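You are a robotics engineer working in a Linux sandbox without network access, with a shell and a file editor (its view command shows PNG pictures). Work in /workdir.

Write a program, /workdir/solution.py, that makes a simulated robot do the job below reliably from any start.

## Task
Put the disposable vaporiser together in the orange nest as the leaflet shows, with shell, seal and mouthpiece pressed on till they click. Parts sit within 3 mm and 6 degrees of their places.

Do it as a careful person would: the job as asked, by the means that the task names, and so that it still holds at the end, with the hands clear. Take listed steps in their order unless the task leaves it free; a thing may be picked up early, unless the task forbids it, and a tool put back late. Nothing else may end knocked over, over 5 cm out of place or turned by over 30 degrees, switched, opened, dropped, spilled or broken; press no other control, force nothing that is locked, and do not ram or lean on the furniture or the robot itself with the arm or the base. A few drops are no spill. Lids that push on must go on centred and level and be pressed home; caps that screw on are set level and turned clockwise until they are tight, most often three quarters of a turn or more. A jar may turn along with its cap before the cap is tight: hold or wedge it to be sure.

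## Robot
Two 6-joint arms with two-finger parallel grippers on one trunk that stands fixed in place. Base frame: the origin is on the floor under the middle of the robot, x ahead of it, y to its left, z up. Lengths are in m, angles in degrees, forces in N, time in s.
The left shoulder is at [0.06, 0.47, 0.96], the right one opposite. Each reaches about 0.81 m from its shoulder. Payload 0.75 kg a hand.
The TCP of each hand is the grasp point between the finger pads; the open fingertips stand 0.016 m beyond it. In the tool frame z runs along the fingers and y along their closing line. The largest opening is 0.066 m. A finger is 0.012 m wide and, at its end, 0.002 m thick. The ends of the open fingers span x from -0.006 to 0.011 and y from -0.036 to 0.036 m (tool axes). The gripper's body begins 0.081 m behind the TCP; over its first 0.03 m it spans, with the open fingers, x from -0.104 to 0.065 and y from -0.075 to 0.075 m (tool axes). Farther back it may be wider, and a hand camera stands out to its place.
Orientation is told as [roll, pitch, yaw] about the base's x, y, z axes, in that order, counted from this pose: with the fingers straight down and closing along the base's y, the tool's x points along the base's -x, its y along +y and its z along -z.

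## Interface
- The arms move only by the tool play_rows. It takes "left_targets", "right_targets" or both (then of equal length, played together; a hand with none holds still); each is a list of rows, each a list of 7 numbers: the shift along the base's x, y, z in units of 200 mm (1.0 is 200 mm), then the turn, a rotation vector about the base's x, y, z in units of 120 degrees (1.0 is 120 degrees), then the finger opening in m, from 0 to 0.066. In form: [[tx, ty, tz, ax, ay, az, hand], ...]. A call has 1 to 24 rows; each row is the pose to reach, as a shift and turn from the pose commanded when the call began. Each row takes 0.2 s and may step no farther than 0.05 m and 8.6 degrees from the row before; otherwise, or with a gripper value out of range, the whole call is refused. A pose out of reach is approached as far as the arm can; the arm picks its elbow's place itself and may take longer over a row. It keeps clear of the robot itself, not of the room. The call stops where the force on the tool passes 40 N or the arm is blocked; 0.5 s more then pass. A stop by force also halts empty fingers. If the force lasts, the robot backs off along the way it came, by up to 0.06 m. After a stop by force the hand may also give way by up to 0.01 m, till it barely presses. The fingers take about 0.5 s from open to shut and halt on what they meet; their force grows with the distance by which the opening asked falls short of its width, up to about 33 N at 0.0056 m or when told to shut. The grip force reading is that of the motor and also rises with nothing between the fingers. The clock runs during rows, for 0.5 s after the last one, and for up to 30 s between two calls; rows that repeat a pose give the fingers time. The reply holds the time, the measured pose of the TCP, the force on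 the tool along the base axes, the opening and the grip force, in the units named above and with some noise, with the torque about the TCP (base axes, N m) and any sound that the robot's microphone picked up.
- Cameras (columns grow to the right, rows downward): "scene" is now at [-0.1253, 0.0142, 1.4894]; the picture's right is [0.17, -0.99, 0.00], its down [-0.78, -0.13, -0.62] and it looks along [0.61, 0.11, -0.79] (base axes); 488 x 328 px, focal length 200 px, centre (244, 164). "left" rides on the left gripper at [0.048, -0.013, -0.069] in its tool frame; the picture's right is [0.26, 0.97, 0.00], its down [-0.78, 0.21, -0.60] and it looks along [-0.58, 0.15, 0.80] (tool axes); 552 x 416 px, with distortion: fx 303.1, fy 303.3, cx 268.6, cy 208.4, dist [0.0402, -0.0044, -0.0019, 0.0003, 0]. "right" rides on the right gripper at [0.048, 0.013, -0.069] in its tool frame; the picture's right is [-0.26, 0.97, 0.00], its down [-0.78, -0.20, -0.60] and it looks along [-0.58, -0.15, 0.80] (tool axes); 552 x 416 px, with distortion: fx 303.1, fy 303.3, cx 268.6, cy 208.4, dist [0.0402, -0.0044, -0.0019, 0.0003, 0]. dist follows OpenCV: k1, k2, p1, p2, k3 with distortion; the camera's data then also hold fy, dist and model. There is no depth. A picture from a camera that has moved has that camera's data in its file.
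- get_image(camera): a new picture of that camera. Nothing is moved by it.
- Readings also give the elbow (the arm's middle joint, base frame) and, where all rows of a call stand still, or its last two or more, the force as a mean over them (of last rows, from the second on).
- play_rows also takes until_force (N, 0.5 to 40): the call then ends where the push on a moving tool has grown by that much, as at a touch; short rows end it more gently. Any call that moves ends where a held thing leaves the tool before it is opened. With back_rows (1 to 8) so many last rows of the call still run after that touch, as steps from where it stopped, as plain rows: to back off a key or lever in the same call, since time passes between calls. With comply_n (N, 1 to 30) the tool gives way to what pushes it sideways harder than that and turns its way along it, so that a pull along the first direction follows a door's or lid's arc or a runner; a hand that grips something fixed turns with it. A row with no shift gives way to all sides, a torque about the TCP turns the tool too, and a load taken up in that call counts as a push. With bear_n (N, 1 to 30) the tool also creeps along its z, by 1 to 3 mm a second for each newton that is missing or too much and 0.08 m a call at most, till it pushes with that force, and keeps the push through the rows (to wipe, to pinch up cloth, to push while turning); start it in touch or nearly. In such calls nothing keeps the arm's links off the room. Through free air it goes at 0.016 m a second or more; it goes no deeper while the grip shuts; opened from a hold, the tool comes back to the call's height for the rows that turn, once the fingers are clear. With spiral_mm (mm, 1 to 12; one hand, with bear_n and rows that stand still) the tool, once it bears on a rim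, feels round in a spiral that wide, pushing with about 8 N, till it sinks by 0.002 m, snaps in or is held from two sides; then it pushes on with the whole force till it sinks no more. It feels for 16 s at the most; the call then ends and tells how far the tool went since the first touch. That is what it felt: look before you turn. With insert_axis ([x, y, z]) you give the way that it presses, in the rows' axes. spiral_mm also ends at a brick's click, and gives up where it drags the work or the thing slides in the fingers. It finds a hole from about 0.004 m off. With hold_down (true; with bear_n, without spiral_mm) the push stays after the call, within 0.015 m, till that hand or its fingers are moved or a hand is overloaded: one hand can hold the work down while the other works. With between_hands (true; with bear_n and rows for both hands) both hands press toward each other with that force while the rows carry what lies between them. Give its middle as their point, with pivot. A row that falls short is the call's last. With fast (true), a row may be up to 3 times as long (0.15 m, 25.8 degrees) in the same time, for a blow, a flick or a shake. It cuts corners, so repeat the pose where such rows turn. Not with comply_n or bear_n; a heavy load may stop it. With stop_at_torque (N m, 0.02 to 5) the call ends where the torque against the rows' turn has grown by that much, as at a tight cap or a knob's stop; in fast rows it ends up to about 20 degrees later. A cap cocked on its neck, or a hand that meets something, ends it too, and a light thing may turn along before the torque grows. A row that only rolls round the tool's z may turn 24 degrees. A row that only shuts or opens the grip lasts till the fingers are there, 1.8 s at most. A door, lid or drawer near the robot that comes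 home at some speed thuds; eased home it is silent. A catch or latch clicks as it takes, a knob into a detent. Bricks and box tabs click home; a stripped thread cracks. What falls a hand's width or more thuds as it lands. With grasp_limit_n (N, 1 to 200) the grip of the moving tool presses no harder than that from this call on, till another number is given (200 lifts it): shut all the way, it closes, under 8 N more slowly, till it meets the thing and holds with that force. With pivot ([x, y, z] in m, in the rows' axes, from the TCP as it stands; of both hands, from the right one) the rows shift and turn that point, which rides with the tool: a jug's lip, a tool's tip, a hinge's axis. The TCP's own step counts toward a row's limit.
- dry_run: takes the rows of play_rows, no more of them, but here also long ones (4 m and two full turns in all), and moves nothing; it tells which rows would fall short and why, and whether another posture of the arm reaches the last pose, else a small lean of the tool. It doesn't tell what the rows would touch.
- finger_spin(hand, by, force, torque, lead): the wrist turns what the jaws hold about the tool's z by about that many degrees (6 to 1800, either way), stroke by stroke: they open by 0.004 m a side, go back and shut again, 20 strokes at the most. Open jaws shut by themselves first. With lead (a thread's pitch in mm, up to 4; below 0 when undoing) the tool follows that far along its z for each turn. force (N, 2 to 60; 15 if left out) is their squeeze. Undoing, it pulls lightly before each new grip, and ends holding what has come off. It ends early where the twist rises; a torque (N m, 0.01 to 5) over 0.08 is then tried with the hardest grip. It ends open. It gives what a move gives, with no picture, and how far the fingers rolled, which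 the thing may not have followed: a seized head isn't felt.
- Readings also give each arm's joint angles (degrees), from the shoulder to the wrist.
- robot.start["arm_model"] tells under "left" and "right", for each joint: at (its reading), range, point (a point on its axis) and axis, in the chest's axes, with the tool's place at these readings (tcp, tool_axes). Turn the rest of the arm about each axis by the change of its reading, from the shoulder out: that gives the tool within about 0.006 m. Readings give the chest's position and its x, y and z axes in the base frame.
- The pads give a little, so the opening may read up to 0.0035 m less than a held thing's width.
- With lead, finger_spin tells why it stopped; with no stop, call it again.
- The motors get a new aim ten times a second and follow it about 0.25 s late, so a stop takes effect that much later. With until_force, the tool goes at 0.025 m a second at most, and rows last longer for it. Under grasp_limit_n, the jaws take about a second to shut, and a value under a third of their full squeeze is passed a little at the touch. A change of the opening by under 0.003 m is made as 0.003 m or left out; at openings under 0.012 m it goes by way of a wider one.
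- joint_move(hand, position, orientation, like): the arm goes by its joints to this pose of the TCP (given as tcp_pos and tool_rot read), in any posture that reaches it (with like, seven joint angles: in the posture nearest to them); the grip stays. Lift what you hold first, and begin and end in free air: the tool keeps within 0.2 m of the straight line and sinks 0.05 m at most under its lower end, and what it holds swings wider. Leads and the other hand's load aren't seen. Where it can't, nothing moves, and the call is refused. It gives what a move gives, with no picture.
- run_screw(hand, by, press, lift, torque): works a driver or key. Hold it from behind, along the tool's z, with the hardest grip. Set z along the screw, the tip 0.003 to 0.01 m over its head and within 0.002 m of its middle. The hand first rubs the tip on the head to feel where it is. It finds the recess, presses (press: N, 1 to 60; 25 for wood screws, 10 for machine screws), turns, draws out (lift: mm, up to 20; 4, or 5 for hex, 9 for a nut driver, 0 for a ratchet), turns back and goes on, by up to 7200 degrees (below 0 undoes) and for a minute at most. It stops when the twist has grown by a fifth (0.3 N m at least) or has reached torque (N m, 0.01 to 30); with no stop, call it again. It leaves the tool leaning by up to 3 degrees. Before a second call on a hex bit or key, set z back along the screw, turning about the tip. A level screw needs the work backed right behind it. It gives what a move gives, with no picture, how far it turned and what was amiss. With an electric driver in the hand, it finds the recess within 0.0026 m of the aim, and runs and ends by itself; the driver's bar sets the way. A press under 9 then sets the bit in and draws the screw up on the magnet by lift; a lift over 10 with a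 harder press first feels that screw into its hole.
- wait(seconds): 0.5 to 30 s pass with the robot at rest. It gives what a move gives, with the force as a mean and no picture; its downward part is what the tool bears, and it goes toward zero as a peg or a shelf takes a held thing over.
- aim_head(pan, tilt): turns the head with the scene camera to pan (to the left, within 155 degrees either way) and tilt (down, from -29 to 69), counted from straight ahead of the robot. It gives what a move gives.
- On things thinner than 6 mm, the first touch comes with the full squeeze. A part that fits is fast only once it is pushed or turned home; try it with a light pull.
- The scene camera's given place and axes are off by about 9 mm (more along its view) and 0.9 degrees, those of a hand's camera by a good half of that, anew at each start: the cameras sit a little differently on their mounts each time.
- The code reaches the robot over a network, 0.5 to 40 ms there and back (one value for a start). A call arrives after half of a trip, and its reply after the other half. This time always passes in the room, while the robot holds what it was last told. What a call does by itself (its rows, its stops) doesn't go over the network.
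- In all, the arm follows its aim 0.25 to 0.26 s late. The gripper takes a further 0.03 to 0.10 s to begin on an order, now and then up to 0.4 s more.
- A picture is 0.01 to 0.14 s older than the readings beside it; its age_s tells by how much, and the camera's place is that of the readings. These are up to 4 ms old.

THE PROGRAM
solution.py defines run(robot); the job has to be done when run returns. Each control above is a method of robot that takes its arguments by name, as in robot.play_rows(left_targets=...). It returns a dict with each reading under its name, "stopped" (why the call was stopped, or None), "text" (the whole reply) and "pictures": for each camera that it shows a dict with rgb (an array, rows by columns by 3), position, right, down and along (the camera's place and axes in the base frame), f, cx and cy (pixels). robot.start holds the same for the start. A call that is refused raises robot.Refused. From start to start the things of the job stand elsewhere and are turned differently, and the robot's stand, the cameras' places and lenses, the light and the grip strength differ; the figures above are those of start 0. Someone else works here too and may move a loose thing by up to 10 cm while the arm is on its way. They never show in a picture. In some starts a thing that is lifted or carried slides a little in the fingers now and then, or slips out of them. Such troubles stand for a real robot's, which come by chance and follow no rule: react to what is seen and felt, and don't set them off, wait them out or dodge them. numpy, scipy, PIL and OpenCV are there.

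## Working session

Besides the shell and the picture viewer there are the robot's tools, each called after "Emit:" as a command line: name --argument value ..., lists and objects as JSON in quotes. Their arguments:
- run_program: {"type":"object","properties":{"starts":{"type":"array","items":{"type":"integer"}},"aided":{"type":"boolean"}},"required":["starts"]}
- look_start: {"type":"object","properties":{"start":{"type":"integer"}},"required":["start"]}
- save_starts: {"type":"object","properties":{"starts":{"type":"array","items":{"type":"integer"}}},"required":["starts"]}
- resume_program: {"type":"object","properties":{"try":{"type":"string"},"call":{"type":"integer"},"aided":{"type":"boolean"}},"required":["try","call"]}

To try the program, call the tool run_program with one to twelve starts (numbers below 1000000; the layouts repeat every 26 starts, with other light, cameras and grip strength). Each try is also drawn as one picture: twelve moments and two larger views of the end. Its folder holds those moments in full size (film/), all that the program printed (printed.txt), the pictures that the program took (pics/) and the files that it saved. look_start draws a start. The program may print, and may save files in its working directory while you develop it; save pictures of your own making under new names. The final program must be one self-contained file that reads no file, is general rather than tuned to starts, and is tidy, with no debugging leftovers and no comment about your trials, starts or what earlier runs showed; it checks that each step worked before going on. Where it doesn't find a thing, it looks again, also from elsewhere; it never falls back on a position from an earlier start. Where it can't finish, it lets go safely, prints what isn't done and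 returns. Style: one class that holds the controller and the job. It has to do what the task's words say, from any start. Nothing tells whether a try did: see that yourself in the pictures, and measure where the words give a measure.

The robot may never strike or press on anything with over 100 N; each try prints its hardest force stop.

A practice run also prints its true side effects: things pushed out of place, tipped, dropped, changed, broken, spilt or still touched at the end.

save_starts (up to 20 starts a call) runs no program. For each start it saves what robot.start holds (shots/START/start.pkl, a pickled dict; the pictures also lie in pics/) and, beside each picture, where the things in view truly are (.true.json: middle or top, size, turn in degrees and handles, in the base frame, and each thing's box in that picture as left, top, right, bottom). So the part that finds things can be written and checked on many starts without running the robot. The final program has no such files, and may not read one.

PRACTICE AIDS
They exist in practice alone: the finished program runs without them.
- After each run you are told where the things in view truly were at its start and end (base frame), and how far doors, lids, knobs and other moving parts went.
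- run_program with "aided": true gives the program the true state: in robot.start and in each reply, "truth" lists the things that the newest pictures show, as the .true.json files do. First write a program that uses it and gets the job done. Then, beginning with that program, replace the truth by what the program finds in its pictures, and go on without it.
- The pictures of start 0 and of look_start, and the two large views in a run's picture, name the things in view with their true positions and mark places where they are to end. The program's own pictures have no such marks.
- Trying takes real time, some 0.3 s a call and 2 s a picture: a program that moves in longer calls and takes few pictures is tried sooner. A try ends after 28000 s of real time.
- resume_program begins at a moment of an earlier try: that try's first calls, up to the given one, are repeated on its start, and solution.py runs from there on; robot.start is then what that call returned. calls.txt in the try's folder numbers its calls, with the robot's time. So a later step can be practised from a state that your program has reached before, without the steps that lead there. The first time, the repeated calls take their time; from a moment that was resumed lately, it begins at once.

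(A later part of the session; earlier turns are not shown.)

View /workdir/v/a.png

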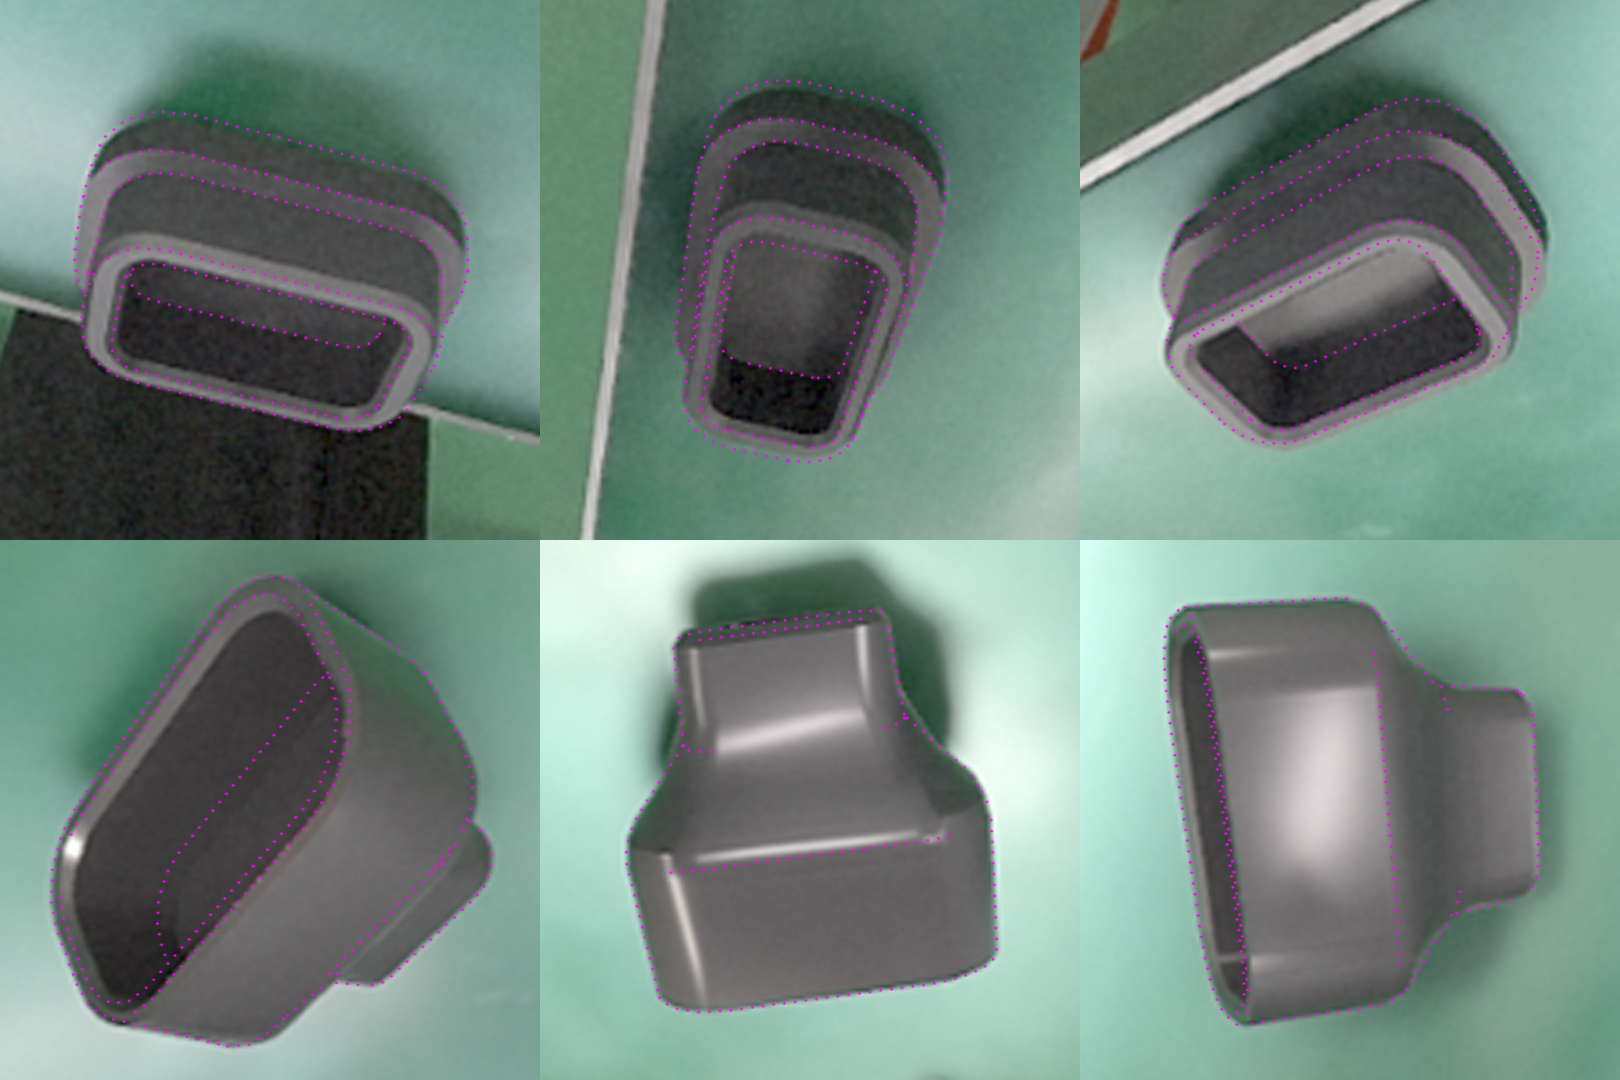

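```bash
cd /workdir && ls && cat base.py
```

```text
__pycache__
an1.py
an2.py
base.py
camT.pkl
crop.py
fing.pkl
fit1.py
fit2.py
fit3.py
kin1.py
mk.py
par.pkl
pics
runs
shapes.py
sheet.py
shots
solution.py
start0
tab.py
v
views.pkl
vis.py
import numpy as np, time, pickle, os
from scipy.spatial.transform import Rotation as Rot
R0=np.diag([-1.,1.,-1.])
def rpy2R(r): return Rot.from_euler('xyz',r,degrees=True).as_matrix()@R0
def R2rpy(R): return Rot.from_matrix(R@R0).as_euler('xyz',degrees=True)
def rv(R): return Rot.from_matrix(R).as_rotvec()
def Rv(v): return Rot.from_rotvec(v).as_matrix()
class B:
    def __init__(s,robot):
        s.r=robot; s.last=robot.start; s.n=0
        s.cmd={h:[np.array(s.last[h+'_tcp_pos']),rpy2R(s.last[h+'_tool_rot']),0.066] for h in('left','right')}
        s.log=[]
    def pose(s,h): return np.array(s.last[h+'_tcp_pos']),rpy2R(s.last[h+'_tool_rot'])
    def move(s,h,p=None,R=None,g=None,step=0.04,hold=0,**kw):
        p0,R0_,g0=s.cmd[h]
        p=p0 if p is None else np.array(p,float); R=R0_ if R is None else R; g=g0 if g is None else g
        w=rv(R@R0_.T); n=max(1,int(np.ceil(max(np.linalg.norm(p-p0)/step,np.degrees(np.linalg.norm(w))/8))))
        k=0
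        while k<n:
            m=min(24-hold,n-k)
            rows=[list((p-p0)*(i+1)/n/0.2)+list(np.degrees(w)*(i+1)/n/120)+[g] for i in range(m)]
            rows+=[rows[-1]]*hold
            s.last=s.r.play_rows(**{h+'_targets':[[float(x) for x in r] for r in rows]},**kw)
            k+=m
            if s.last['stopped']: print('STOP',s.last['stopped']); break
        s.cmd[h]=[p,R,g]
        return s.last
    def pic(s,c,name=None):
        r=s.r.get_image(camera=c); s.log.append((name,c,r)); return r
    def save(s,f='log.pkl'): pickle.dump(s.log,open(f,'wb'))
CAM={'left':(np.array([0.048,-0.013,-0.069]),np.array([[0.26,0.97,0.],[-0.78,0.21,-0.6],[-0.58,0.15,0.8]]).T),
     'right':(np.array([0.048,0.013,-0.069]),np.array([[-0.26,0.97,0.],[-0.78,-0.2,-0.6],[-0.58,-0.15,0.8]]).T)}
def lookat(h,target,R,dist):
    c,Rc=CAM[h]; d=R@Rc@np.array([0,-0.2,1.]); d/=np.linalg.norm(d)
    return np.array(target)-d*dist-R@c
def settle(b,h,p,R,g=None,n=2):
    b.move(h,p,R,g)
    for i in range(n):
        pm,Rm=b.pose(h); pc,Rc,_=b.cmd[h]
        if np.linalg.norm(pm-p)<0.002: break
        b.move(h,pc+np.clip(p-pm,-.03,.03),Rc)
def snap(b,h,name=None):
    r=b.r.get_image(camera=h); b.log.append(dict(name=name,hand=h,pic=r['pictures'][h],read={k:v for k,v in b.last.items() if k not in('text','pictures')},truth=r.get('truth'),cmd=[np.copy(x) for x in b.cmd[h]]))
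    return b.log[-1]
def Rx(a): c,s=np.cos(a),np.sin(a); return np.array([[1,0,0],[0,c,-s],[0,s,c]])
def Ry(a): c,s=np.cos(a),np.sin(a); return np.array([[c,0,s],[0,1,0],[-s,0,c]])
def Rz(a): c,s=np.cos(a),np.sin(a); return np.array([[c,-s,0],[s,c,0],[0,0,1]])
SH={'left':np.array([0.06,0.47,0.96]),'right':np.array([0.06,-0.47,0.96])}
SG={'left':-1,'right':1}
LIM=np.radians([[-175,175],[-104,70],[2,178],[-175,175],[-105,126],[-175,175]])
def q6(a): return np.radians([a[0],a[1],a[3],a[4],a[5],a[6]])
def fk(h,q):
    s=SG[h]; R=Rz(s*q[0])@Ry(q[1]); p=SH[h]+R@[0.06,0,0.3]; R=R@Ry(q[2]); p=p+R@[0,0,0.3]
    R=R@Rz(s*q[3])@Ry(q[4])@Rz(s*q[5]); return p+R@[0,0,0.1997],R
def ik(h,p,R):
    s=SG[h]; w=p-R[:,2]*0.1997-SH[h]; a=np.arctan2(w[1],w[0]); r=np.hypot(w[0],w[1]); d=np.hypot(r,w[2]); L=np.hypot(.06,.3); o=np.arctan2(.06,.3)
    c=(d*d-L*L-.09)/(2*L*.3)
    if abs(c)>1: return None
    e=np.arccos(c); q2=np.arctan2(r,w[2])-np.arctan2(.3*np.sin(e),L+.3*np.cos(e))-o; q3=e+o
    M=(Rz(a)@Ry(q2+q3)).T@R
    q5=np.arccos(np.clip(M[2,2],-1,1)); q4=np.arctan2(M[1,2],M[0,2]); q6_=np.arctan2(M[2,1],-M[2,0])
    q=np.array([s*a,q2,q3,s*q4,q5,s*q6_])
    return q if np.all(q>LIM[:,0]) and np.all(q<LIM[:,1]) else None
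def lookat2(h,target,R,dist,v=-0.3):
    c,Rc=CAM[h]; d=R@Rc@np.array([0,v,1.]); d/=np.linalg.norm(d)
    return np.array(target)-d*dist-R@c
HANDPTS=np.array([[x,y,z] for z,xs,ys in [(0.016,(-.006,.011),(-.036,.036)),(-0.03,(-.02,.025),(-.055,.055)),(-0.081,(-.104,0,.065),(-.075,0,.075)),(-0.06,(.04,.075),(-.035,.035))] for x in xs for y in ys])
```

```bash
cd /workdir && cat vis.py && cat shapes.py
```

```text
import numpy as np, cv2
from scipy.spatial.transform import Rotation as Rot
def se3(R=None,p=(0,0,0)):
    T=np.eye(4)
    if R is not None: T[:3,:3]=R
    T[:3,3]=p; return T
def inv(T): return se3(T[:3,:3].T,-T[:3,:3].T@T[:3,3])
def expm(x): return se3(cv2.Rodrigues(np.asarray(x[3:],float))[0],x[:3])
def logm(T): return np.r_[T[:3,3],Rot.from_matrix(T[:3,:3]).as_rotvec()]
def app(T,P): return P@T[:3,:3].T+T[:3,3]
TABLE,DARK,WHITE,TEAL,YELLOW,ORANGE,ANY=range(7)
def ring(hx,hy,r,z,k=5,at=(0,0)):
    a=(np.arange(4)[:,None]+(np.linspace(0,1,k) if k>1 else .5))*np.pi/2
    sx=np.array([1,-1,-1,1])[:,None]; sy=np.array([1,1,-1,-1])[:,None]
    return np.c_[(sx*(hx-r)+r*np.cos(a)).ravel()+at[0],(sy*(hy-r)+r*np.sin(a)).ravel()+at[1],np.full(4*k,z)]
def sring(hx,hy,e,z,n=28,at=(0,0)):
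    a=np.arange(n)*2*np.pi/n; c,s=np.cos(a),np.sin(a)
    return np.c_[hx*np.sign(c)*np.abs(c)**(2/e)+at[0],hy*np.sign(s)*np.abs(s)**(2/e)+at[1],np.full(n,z)]
def loft(rings,mats,closed=False):
    n=len(rings[0]); m=len(rings); V=np.vstack(rings); F=[]; M=[]
    mats=mats if isinstance(mats,list) else [mats]*m
    i=np.arange(n); j=(i+1)%n
    for k in range(m if closed else m-1):
        a,b=k*n,(k+1)%m*n
        F+=[np.c_[a+i,a+j,b+j],np.c_[a+i,b+j,b+i]]; M+=[mats[k]]*(2*n)
    if not closed:
        V=np.vstack([V,rings[0].mean(0),rings[-1].mean(0)]); b=(m-1)*n
        F+=[np.c_[j,i,i*0+m*n],np.c_[b+i,b+j,i*0+m*n+1]]; M+=[mats[0]]*n+[mats[-1]]*n
    F=np.vstack(F)
    if np.linalg.det(V[F]).sum()<0: F=F[:,::-1]
    return V,F,np.array(M)
def verts(pieces): return np.vstack([p[0] for p in pieces])*1e-3
class Mesh:
    def __init__(s,pieces):
        off=np.cumsum([0]+[len(p[0]) for p in pieces])
        s.V=verts(pieces); s.F=np.vstack([p[1]+o for p,o in zip(pieces,off)]); s.M=np.concatenate([p[2] for p in pieces])
        t=s.V[s.F]; N=np.cross(t[:,1]-t[:,0],t[:,2]-t[:,0]); s.N=N/(np.linalg.norm(N,axis=1,keepdims=True)+1e-18)
        d={}
        for f,tri in enumerate(s.F.tolist()):
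            for k in range(3): d.setdefault(tuple(sorted((tri[k],tri[k-1]))),[]).append(f)
        E=np.array([[*e,*f] for e,f in d.items()]); c=(s.N[E[:,2]]*s.N[E[:,3]]).sum(1); other=s.M[E[:,2]]!=s.M[E[:,3]]
        keep=(c<0.99999)|other; s.E=E[keep]; s.crease=((c<0.82)|other)[keep]
def cast(scene,rays):
    """scene: list of (mesh,T_cam_body). returns depth, body index, material"""
    A=[];B=[];M=[];N=[]
    lo=rays[:,:2].min(0); hi=rays[:,:2].max(0)
    for b,(m,T) in enumerate(scene):
        V=app(T,m.V); t=V[m.F]; u=(V[:,:2]/np.maximum(V[:,2:],1e-3))[m.F]
        C=np.stack([np.cross(t[:,1],t[:,2]),np.cross(t[:,2],t[:,0]),np.cross(t[:,0],t[:,1])],1); det=(C[:,0]*t[:,0]).sum(1)
        k=(det<-1e-13)&(u.max(1)>lo).all(1)&(u.min(1)<hi).all(1)&(t[:,:,2].max(1)>0)
        A.append(C[k]/det[k,None,None]); B.append(np.full(k.sum(),b)); M.append(m.M[k]); N.append(m.N[k]@T[:3,:3].T)
    N=np.concatenate(N+[np.zeros((1,3))])
    A=np.concatenate(A+[np.zeros((1,3,3))]).astype(np.float32); B=np.concatenate(B+[[-1]]); M=np.concatenate(M+[[TABLE]])
    r=rays.T.astype(np.float32); l0,l1,l2=A[:,0]@r,A[:,1]@r,A[:,2]@r
    w=np.where((l0>=0)&(l1>=0)&(l2>=0),l0+l1+l2,0); w[-1]=1e-3
    k=w.argmax(0); return 1/w[k,np.arange(len(k))],B[k].astype(int),M[k].astype(int),N[k]
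class Pic:
    def __init__(s,c):
        s.f=c['f']; s.c=np.array([c['cx'],c['cy']]); K=np.array([[c['f'],0,c['cx']],[0,c.get('fy',c['f']),c['cy']],[0,0,1]]); K2=K.copy(); K2[1,1]=s.f
        h,w=c['rgb'].shape[:2]; s.size=np.array([w,h])
        mx,my=cv2.initUndistortRectifyMap(K,np.array(c.get('dist',np.zeros(5)),float),None,K2,(w,h),cv2.CV_32FC1)
        s.rgb=cv2.remap(c['rgb'].astype(np.float32),mx,my,cv2.INTER_CUBIC,borderMode=cv2.BORDER_REPLICATE).clip(0,255)
        u,_,vt=np.linalg.svd(np.c_[c['right'],c['down'],c['along']]); s.T=se3(u@vt,c['position'])
        s.lg=cv2.GaussianBlur(s.rgb,(0,0),0.7)
    def px(s,X): return X[...,:2]/X[...,2:]*s.f+s.c
    def ray(s,u): return np.c_[(u-s.c)/s.f,np.ones(len(u))]
    def sample(s,im,u): return cv2.remap(im,u.astype(np.float32),None,cv2.INTER_LINEAR,borderMode=cv2.BORDER_REPLICATE)
def samples(pic,scene,b,step=3.):
    m,T=scene[b]; V=app(T,m.V); front=((m.N@T[:3,:3].T)*V[m.F[:,0]]).sum(1)<0
    f0,f1=front[m.E[:,2]],front[m.E[:,3]]; k=((f0!=f1)|(m.crease&f0))&(V[m.E[:,:2],2].min(1)>0.01)
    E=m.E[k]; sil=(f0!=f1)[k]; u=pic.px(V[E[:,:2]]); d=u[:,1]-u[:,0]; L=np.linalg.norm(d,axis=1)+1e-9; cum=np.cumsum(L)
    if not len(E) or cum[-1]<step: return None
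    at=np.arange(step/2,cum[-1],step); e=np.searchsorted(cum,at); a=1-(cum[e]-at)/L[e]
    z=V[E[e,:2],2]; t=a*z[:,0]/(a*z[:,0]+(1-a)*z[:,1])
    X=V[E[e,0]]*(1-t[:,None])+V[E[e,1]]*t[:,None]; p=pic.px(X); n=(d/L[:,None])[e][:,::-1]*[1,-1]
    k=(p>4).all(1)&(p<pic.size-5).all(1)
    if not k.any(): return None
    e,t,X,p,n=e[k],t[k],X[k],p[k],n[k]
    z,B,M,N=cast(scene,pic.ray(np.vstack([p+o*n for o in(-2.2,-.3,0,.3,2.2)]))); z,B,M,U=(a.reshape(5,-1) for a in(z,B,M,N@pic.T[2,:3]))
    k=(z[1:4].max(0)>X[:,2]-4e-4)&(z[2]>X[:,2]-6e-4)&((B[1]==b)|(B[3]==b))&(M[0]==M[1])&(M[3]==M[4])
    jump=np.abs(z[1]-z[3])>0.003
    return dict(v=E[e,:2][k],t=t[k],X=X[k],p=p[k],n=n[k],ma=M[0][k],mb=M[4][k],ba=B[0][k],bb=B[4][k],sil=(sil[e]&jump)[k],du=(U[3]-U[1])[k],wide=((np.abs(U[0]-U[1])<.25)&(np.abs(U[3]-U[4])<.25))[k])
def profile(pic,S,R):
    s=np.arange(-R-1,R+1.01,0.5); p,n=S['p'],S['n']; tg=n[:,::-1]*[1,-1]
    P=sum(pic.sample(pic.lg,(p+o*tg)[:,None]+s[None,:,None]*n[:,None]) for o in(-1.2,0,1.2))/3
    D=(P[:,2:]-P[:,:-2]); return s[1:-1],np.linalg.norm(D,axis=2),P[:,1:-1]
def peaks(s,G):
    a,b,c=G[:,:-2],G[:,1:-1],G[:,2:]; ok=(b>a)&(b>=c)
    return s[1:-1]+0.25*(a-c)/np.minimum(a-2*b+c,-1e-6)*ok,b*ok
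def classes(rgb,wb=(1,1,1)):
    c=cv2.GaussianBlur(rgb,(0,0),0.8)*np.float32(wb)+6; a=np.log(c[...,0]/c[...,1]); b=np.log(c[...,2]/c[...,1]); v=c.max(2)
    sg=lambda x:1/(1+np.exp(-np.clip(x,-20,20)))
    grey=sg((a+.17)/.04)*sg((.3-a)/.05)*sg((b+.25)/.04)
    teal=sg((-a-.4)/.07)*sg((b+.04)/.025)
    return np.stack([sg((-a-.17)/.04)*(1-teal),grey*sg((100-v)/12),grey*sg((v-85)/12),teal,sg((a+.05)/.04)*sg((.33-a)/.04)*sg((-b-.25)/.04),sg((a-.33)/.04)*sg((-b-.3)/.06),np.full(a.shape,.5)],2).astype(np.float32)
def labels(pic,scene,sc=1):
    tri=[];Z=[];M=[]
    for m,T in scene:
        V=app(T,m.V); t=V[m.F]; k=(((m.N@T[:3,:3].T)*t[:,0]).sum(1)<0)&(t[:,:,2].min(1)>0.005)
        tri.append(pic.px(t[k])); Z.append(np.linalg.norm(t[k].mean(1),axis=1)); M.append(m.M[k])
    tri=np.concatenate(tri);Z=np.concatenate(Z);M=np.concatenate(M); L=np.zeros(pic.size[::-1]//sc,np.uint8)
    for i in np.lexsort((-Z,M==ORANGE)): cv2.fillConvexPoly(L,np.round(tri[i]/sc*16).astype(np.int32),int(M[i]),shift=4)
    return L
def shift(pic,scene,R=45):
    L=labels(pic,scene); C=classes(pic.rgb); sc=0
    near=cv2.dilate((L>0).astype(np.uint8),np.ones((11,11)))>0
    for m in np.unique(L):
        if m==ANY: continue
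        t=((L==m)&near).astype(np.float32); sc=sc+cv2.matchTemplate(cv2.copyMakeBorder(C[...,m],R,R,R,R,cv2.BORDER_CONSTANT,value=.5),t,cv2.TM_CCORR)
    y,x=np.unravel_index(sc.argmax(),sc.shape); return np.array([x-R,y-R]),sc.max()/near.sum()
def draw(pic,scene,bodies,sc=3,box=None,gamma=.7,step=2.):
    im=cv2.resize((255*(pic.rgb[:,:,::-1]/255)**gamma).astype(np.uint8),None,fx=sc,fy=sc,interpolation=cv2.INTER_CUBIC); P=[]
    for b in bodies:
        S=samples(pic,scene,b,step)
        if S is None: continue
        P.append(S['p'])
        for p in (S['p']+.5)*sc-.5: cv2.circle(im,(int(p[0]*4+.5),int(p[1]*4+.5)),3,(255,0,255),-1,cv2.LINE_AA,2)
    if box and P and len(np.vstack(P)):
        P=np.vstack(P); c=(P.min(0)+P.max(0))/2*sc
        im=cv2.getRectSubPix(im,(int(box*sc),int(box*sc)),tuple(map(float,c)))
    return im
from vis import *
def box(x0,x1,y0,y1,z0,z1,m): return loft([ring((x1-x0)/2,(y1-y0)/2,0,z,1,((x0+x1)/2,(y0+y1)/2)) for z in(z0,z1)],m)
def disc(r,z0,z1,at,m,k=4): return loft([sring(r,r,2,z,16,at) for z in(z0,z1)],m)
def rect(x0,x1,y0,y1,z): return ring((x1-x0)/2,(y1-y0)/2,0,z,1,((x0+x1)/2,(y0+y1)/2))
def flip(p,sx,sy): return (p[0]*[sx,sy,1],p[1] if sx*sy>0 else p[1][:,::-1],p[2])
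# fixture frame: x = wide axis (base -y), y = base +x, origin on the table under nest centre
NEST=dict(px=52,py=25,ph=6,xi=20.5,xo=30,ey=20,h=24,cx=2.,cz=2.2,sx=10.,yi=13.,yo=20.,sh=24.,scx=2.,scz=2.2,bx=45,br=4.1,bh=2.,
 hx=-130.,hy=-10.,pb=0.,qx=37,qy=15,qh=3,wx=21.5,wy=14,wh=24,vx=15,vy=8,cbx=30.5,cbr=4,cbh=2.5)
def nest(d):
    g=type('',(),d); o=[loft([ring(g.px,g.py,0,z,1) for z in(g.pb,g.ph)],[ANY,WHITE])]
    end=loft([rect(g.xi,g.xo,-g.ey,g.ey,g.ph),rect(g.xi,g.xo,-g.ey,g.ey,g.h-g.cz),rect(g.xi+g.cx,g.xo,-g.ey,g.ey,g.h)],ORANGE)
    side=loft([rect(g.sx,g.xi,g.yi,g.yo,g.ph),rect(g.sx,g.xi,g.yi,g.yo,g.sh-g.scz),rect(g.sx,g.xi,g.yi+g.scx,g.yo,g.sh)],ORANGE)
    for s in(1,-1): o+=[flip(end,s,1),flip(side,s,1),flip(side,s,-1),disc(g.br,g.ph,g.ph+g.bh,(s*g.bx,0),ANY)]
    a=(g.hx,g.hy)
    o+=[loft([ring(g.qx,g.qy,0,z,1,a) for z in(g.pb,g.qh)],[ANY,WHITE]),loft([ring(g.wx,g.wy,0,g.qh,1,a),ring(g.wx,g.wy,0,g.wh,1,a),ring(g.vx,g.vy,0,g.wh,1,a),ring(g.vx,g.vy,0,6,1,a)],WHITE)]
    for s in(1,-1): o.append(disc(g.cbr,g.qh,g.qh+g.cbh,(g.hx+s*g.cbx,g.hy),ANY))
    return o
CORE=dict(bx=14.,by=7.,bz=37.5,ox=0.,oy=0.,tx=16.,ty=9.,e=2.7,z0=41.,z1=70.,c=0.5,pr=1.,ph=80.,rx=15.5,ry=8.5)
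def core(d):
    g=type('',(),d)
    return [loft([ring(g.bx,g.by,2,z,3,(g.ox,g.oy)) for z in(0,g.bz)],DARK),loft([sring(g.rx,g.ry,g.e,z) for z in(g.bz,g.z0)],WHITE),
            loft([sring(g.tx,g.ty,g.e,g.z0),sring(g.tx,g.ty,g.e,g.z1-g.c),sring(g.tx-g.c,g.ty-g.c,g.e,g.z1)],YELLOW),disc(g.pr,g.z1,g.ph,(0,0),WHITE)]
CAP=dict(x=20.,y=12.25,r=8.7,f=4.,ux=18.,uy=10.25,ur=6.7,h=16.,c=1.,cz=2.5,ix=15.,iy=8.,ir=3.6,ic=.6,icz=1.5,fl=4.)
def cap(d):
    g=type('',(),d)
    return [loft([ring(g.x,g.y,g.r,0),ring(g.x,g.y,g.r,g.f),ring(g.ux,g.uy,g.ur,g.f),ring(g.ux,g.uy,g.ur,g.h-g.cz),ring(g.ux-g.c,g.uy-g.c,g.ur-g.c,g.h),ring(g.ix,g.iy,g.ir,g.h),ring(g.ix-g.ic,g.iy-g.ic,g.ir-g.ic,g.h-g.icz),ring(g.ix-g.ic,g.iy-g.ic,g.ir-g.ic,g.fl)],DARK)]
SHELL=dict(x=20.,y=12.25,r=8.7,h=78.,b0=68.,b1=73.,w=1.6)
def shell(d):
    g=type('',(),d)
    return [loft([ring(g.x,g.y,g.r,z) for z in(0,g.b0,g.b1,g.h)]+[ring(g.x-g.w,g.y-g.w,g.r-g.w,z) for z in(g.h,0)],[TEAL,WHITE,TEAL,TEAL,TEAL,TEAL],True)]
SEAL=dict(x=17.5,y=10.,r=6.,c0=1.,z0=3.,z1=5.,z2=8.,z3=10.,z4=14.,z5=18.,g=1.,c1=1.,nr=4.5,h=21.,hr=2.3)
def seal(d):
    g=type('',(),d); R=lambda o,z:ring(g.x-o,g.y-o,g.r-o,z)
    return [loft([R(g.c0,0),R(0,g.z0),R(0,g.z1),R(g.g,(g.z1+g.z3)/2),R(0,g.z3),R(0,g.z4),R(g.c1,g.z5)],WHITE),loft([sring(g.nr,g.nr,2,g.z5,16),sring(g.nr,g.nr,2,g.h,16),sring(g.hr,g.hr,2,g.h,16),sring(g.hr,g.hr,2,g.z5+.1,16)],[WHITE,WHITE,DARK,DARK])]
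MOUTH=dict(x=20.,y=12.25,r=8.7,w=1.6,z1=15.,x2=17.5,y2=10.3,r2=7.,z2=18.5,x3=12.,y3=6.3,r3=5.,z3=26.,x4=11.,y4=5.,r4=4.,z4=35.,h=36.,c=.7,x1=20.,y1=12.25)
def mouth(d):
    g=type('',(),d)
    return [loft([ring(g.x-g.w,g.y-g.w,g.r-g.w,13),ring(g.x-g.w,g.y-g.w,g.r-g.w,0),ring(g.x,g.y,g.r,0),ring(g.x1,g.y1,g.r,g.z1),ring(g.x2,g.y2,g.r2,g.z2),ring(g.x3,g.y3,g.r3,g.z3),ring(g.x4,g.y4,g.r4,g.z4),ring(g.x4-g.c,g.y4-g.c,g.r4-g.c,g.h)],DARK)]
SH_={'nest':(nest,NEST),'core':(core,CORE),'cap':(cap,CAP),'shell':(shell,SHELL),'seal':(seal,SEAL),'mouth':(mouth,MOUTH)}
FING=dict(zt=18.1,a0=-1.43,a1=8.55,t0=1.74,y0=0.,b0=-15.73,b1=16.63,t1=19.31,ys=3.91)
def finger(d,s):
    g=type('',(),d); zb=-22
    k=(-60-g.zt)/(zb-g.zt)
    A=np.array([[g.a1,g.t0,g.zt],[g.a0,g.t0,g.zt],[g.a0,g.y0,g.zt],[g.a1,g.y0,g.zt]]); B=np.array([[g.b1,g.t1,zb],[g.b0,g.t1,zb],[g.b0,g.ys,zb],[g.b1,g.ys,zb]])
    return [flip(loft([A,B,A+(B-A)*k],DARK),1,s)]
SH_['fp']=(lambda d:finger(d,1),FING); SH_['fm']=(lambda d:finger(d,-1),FING)
```

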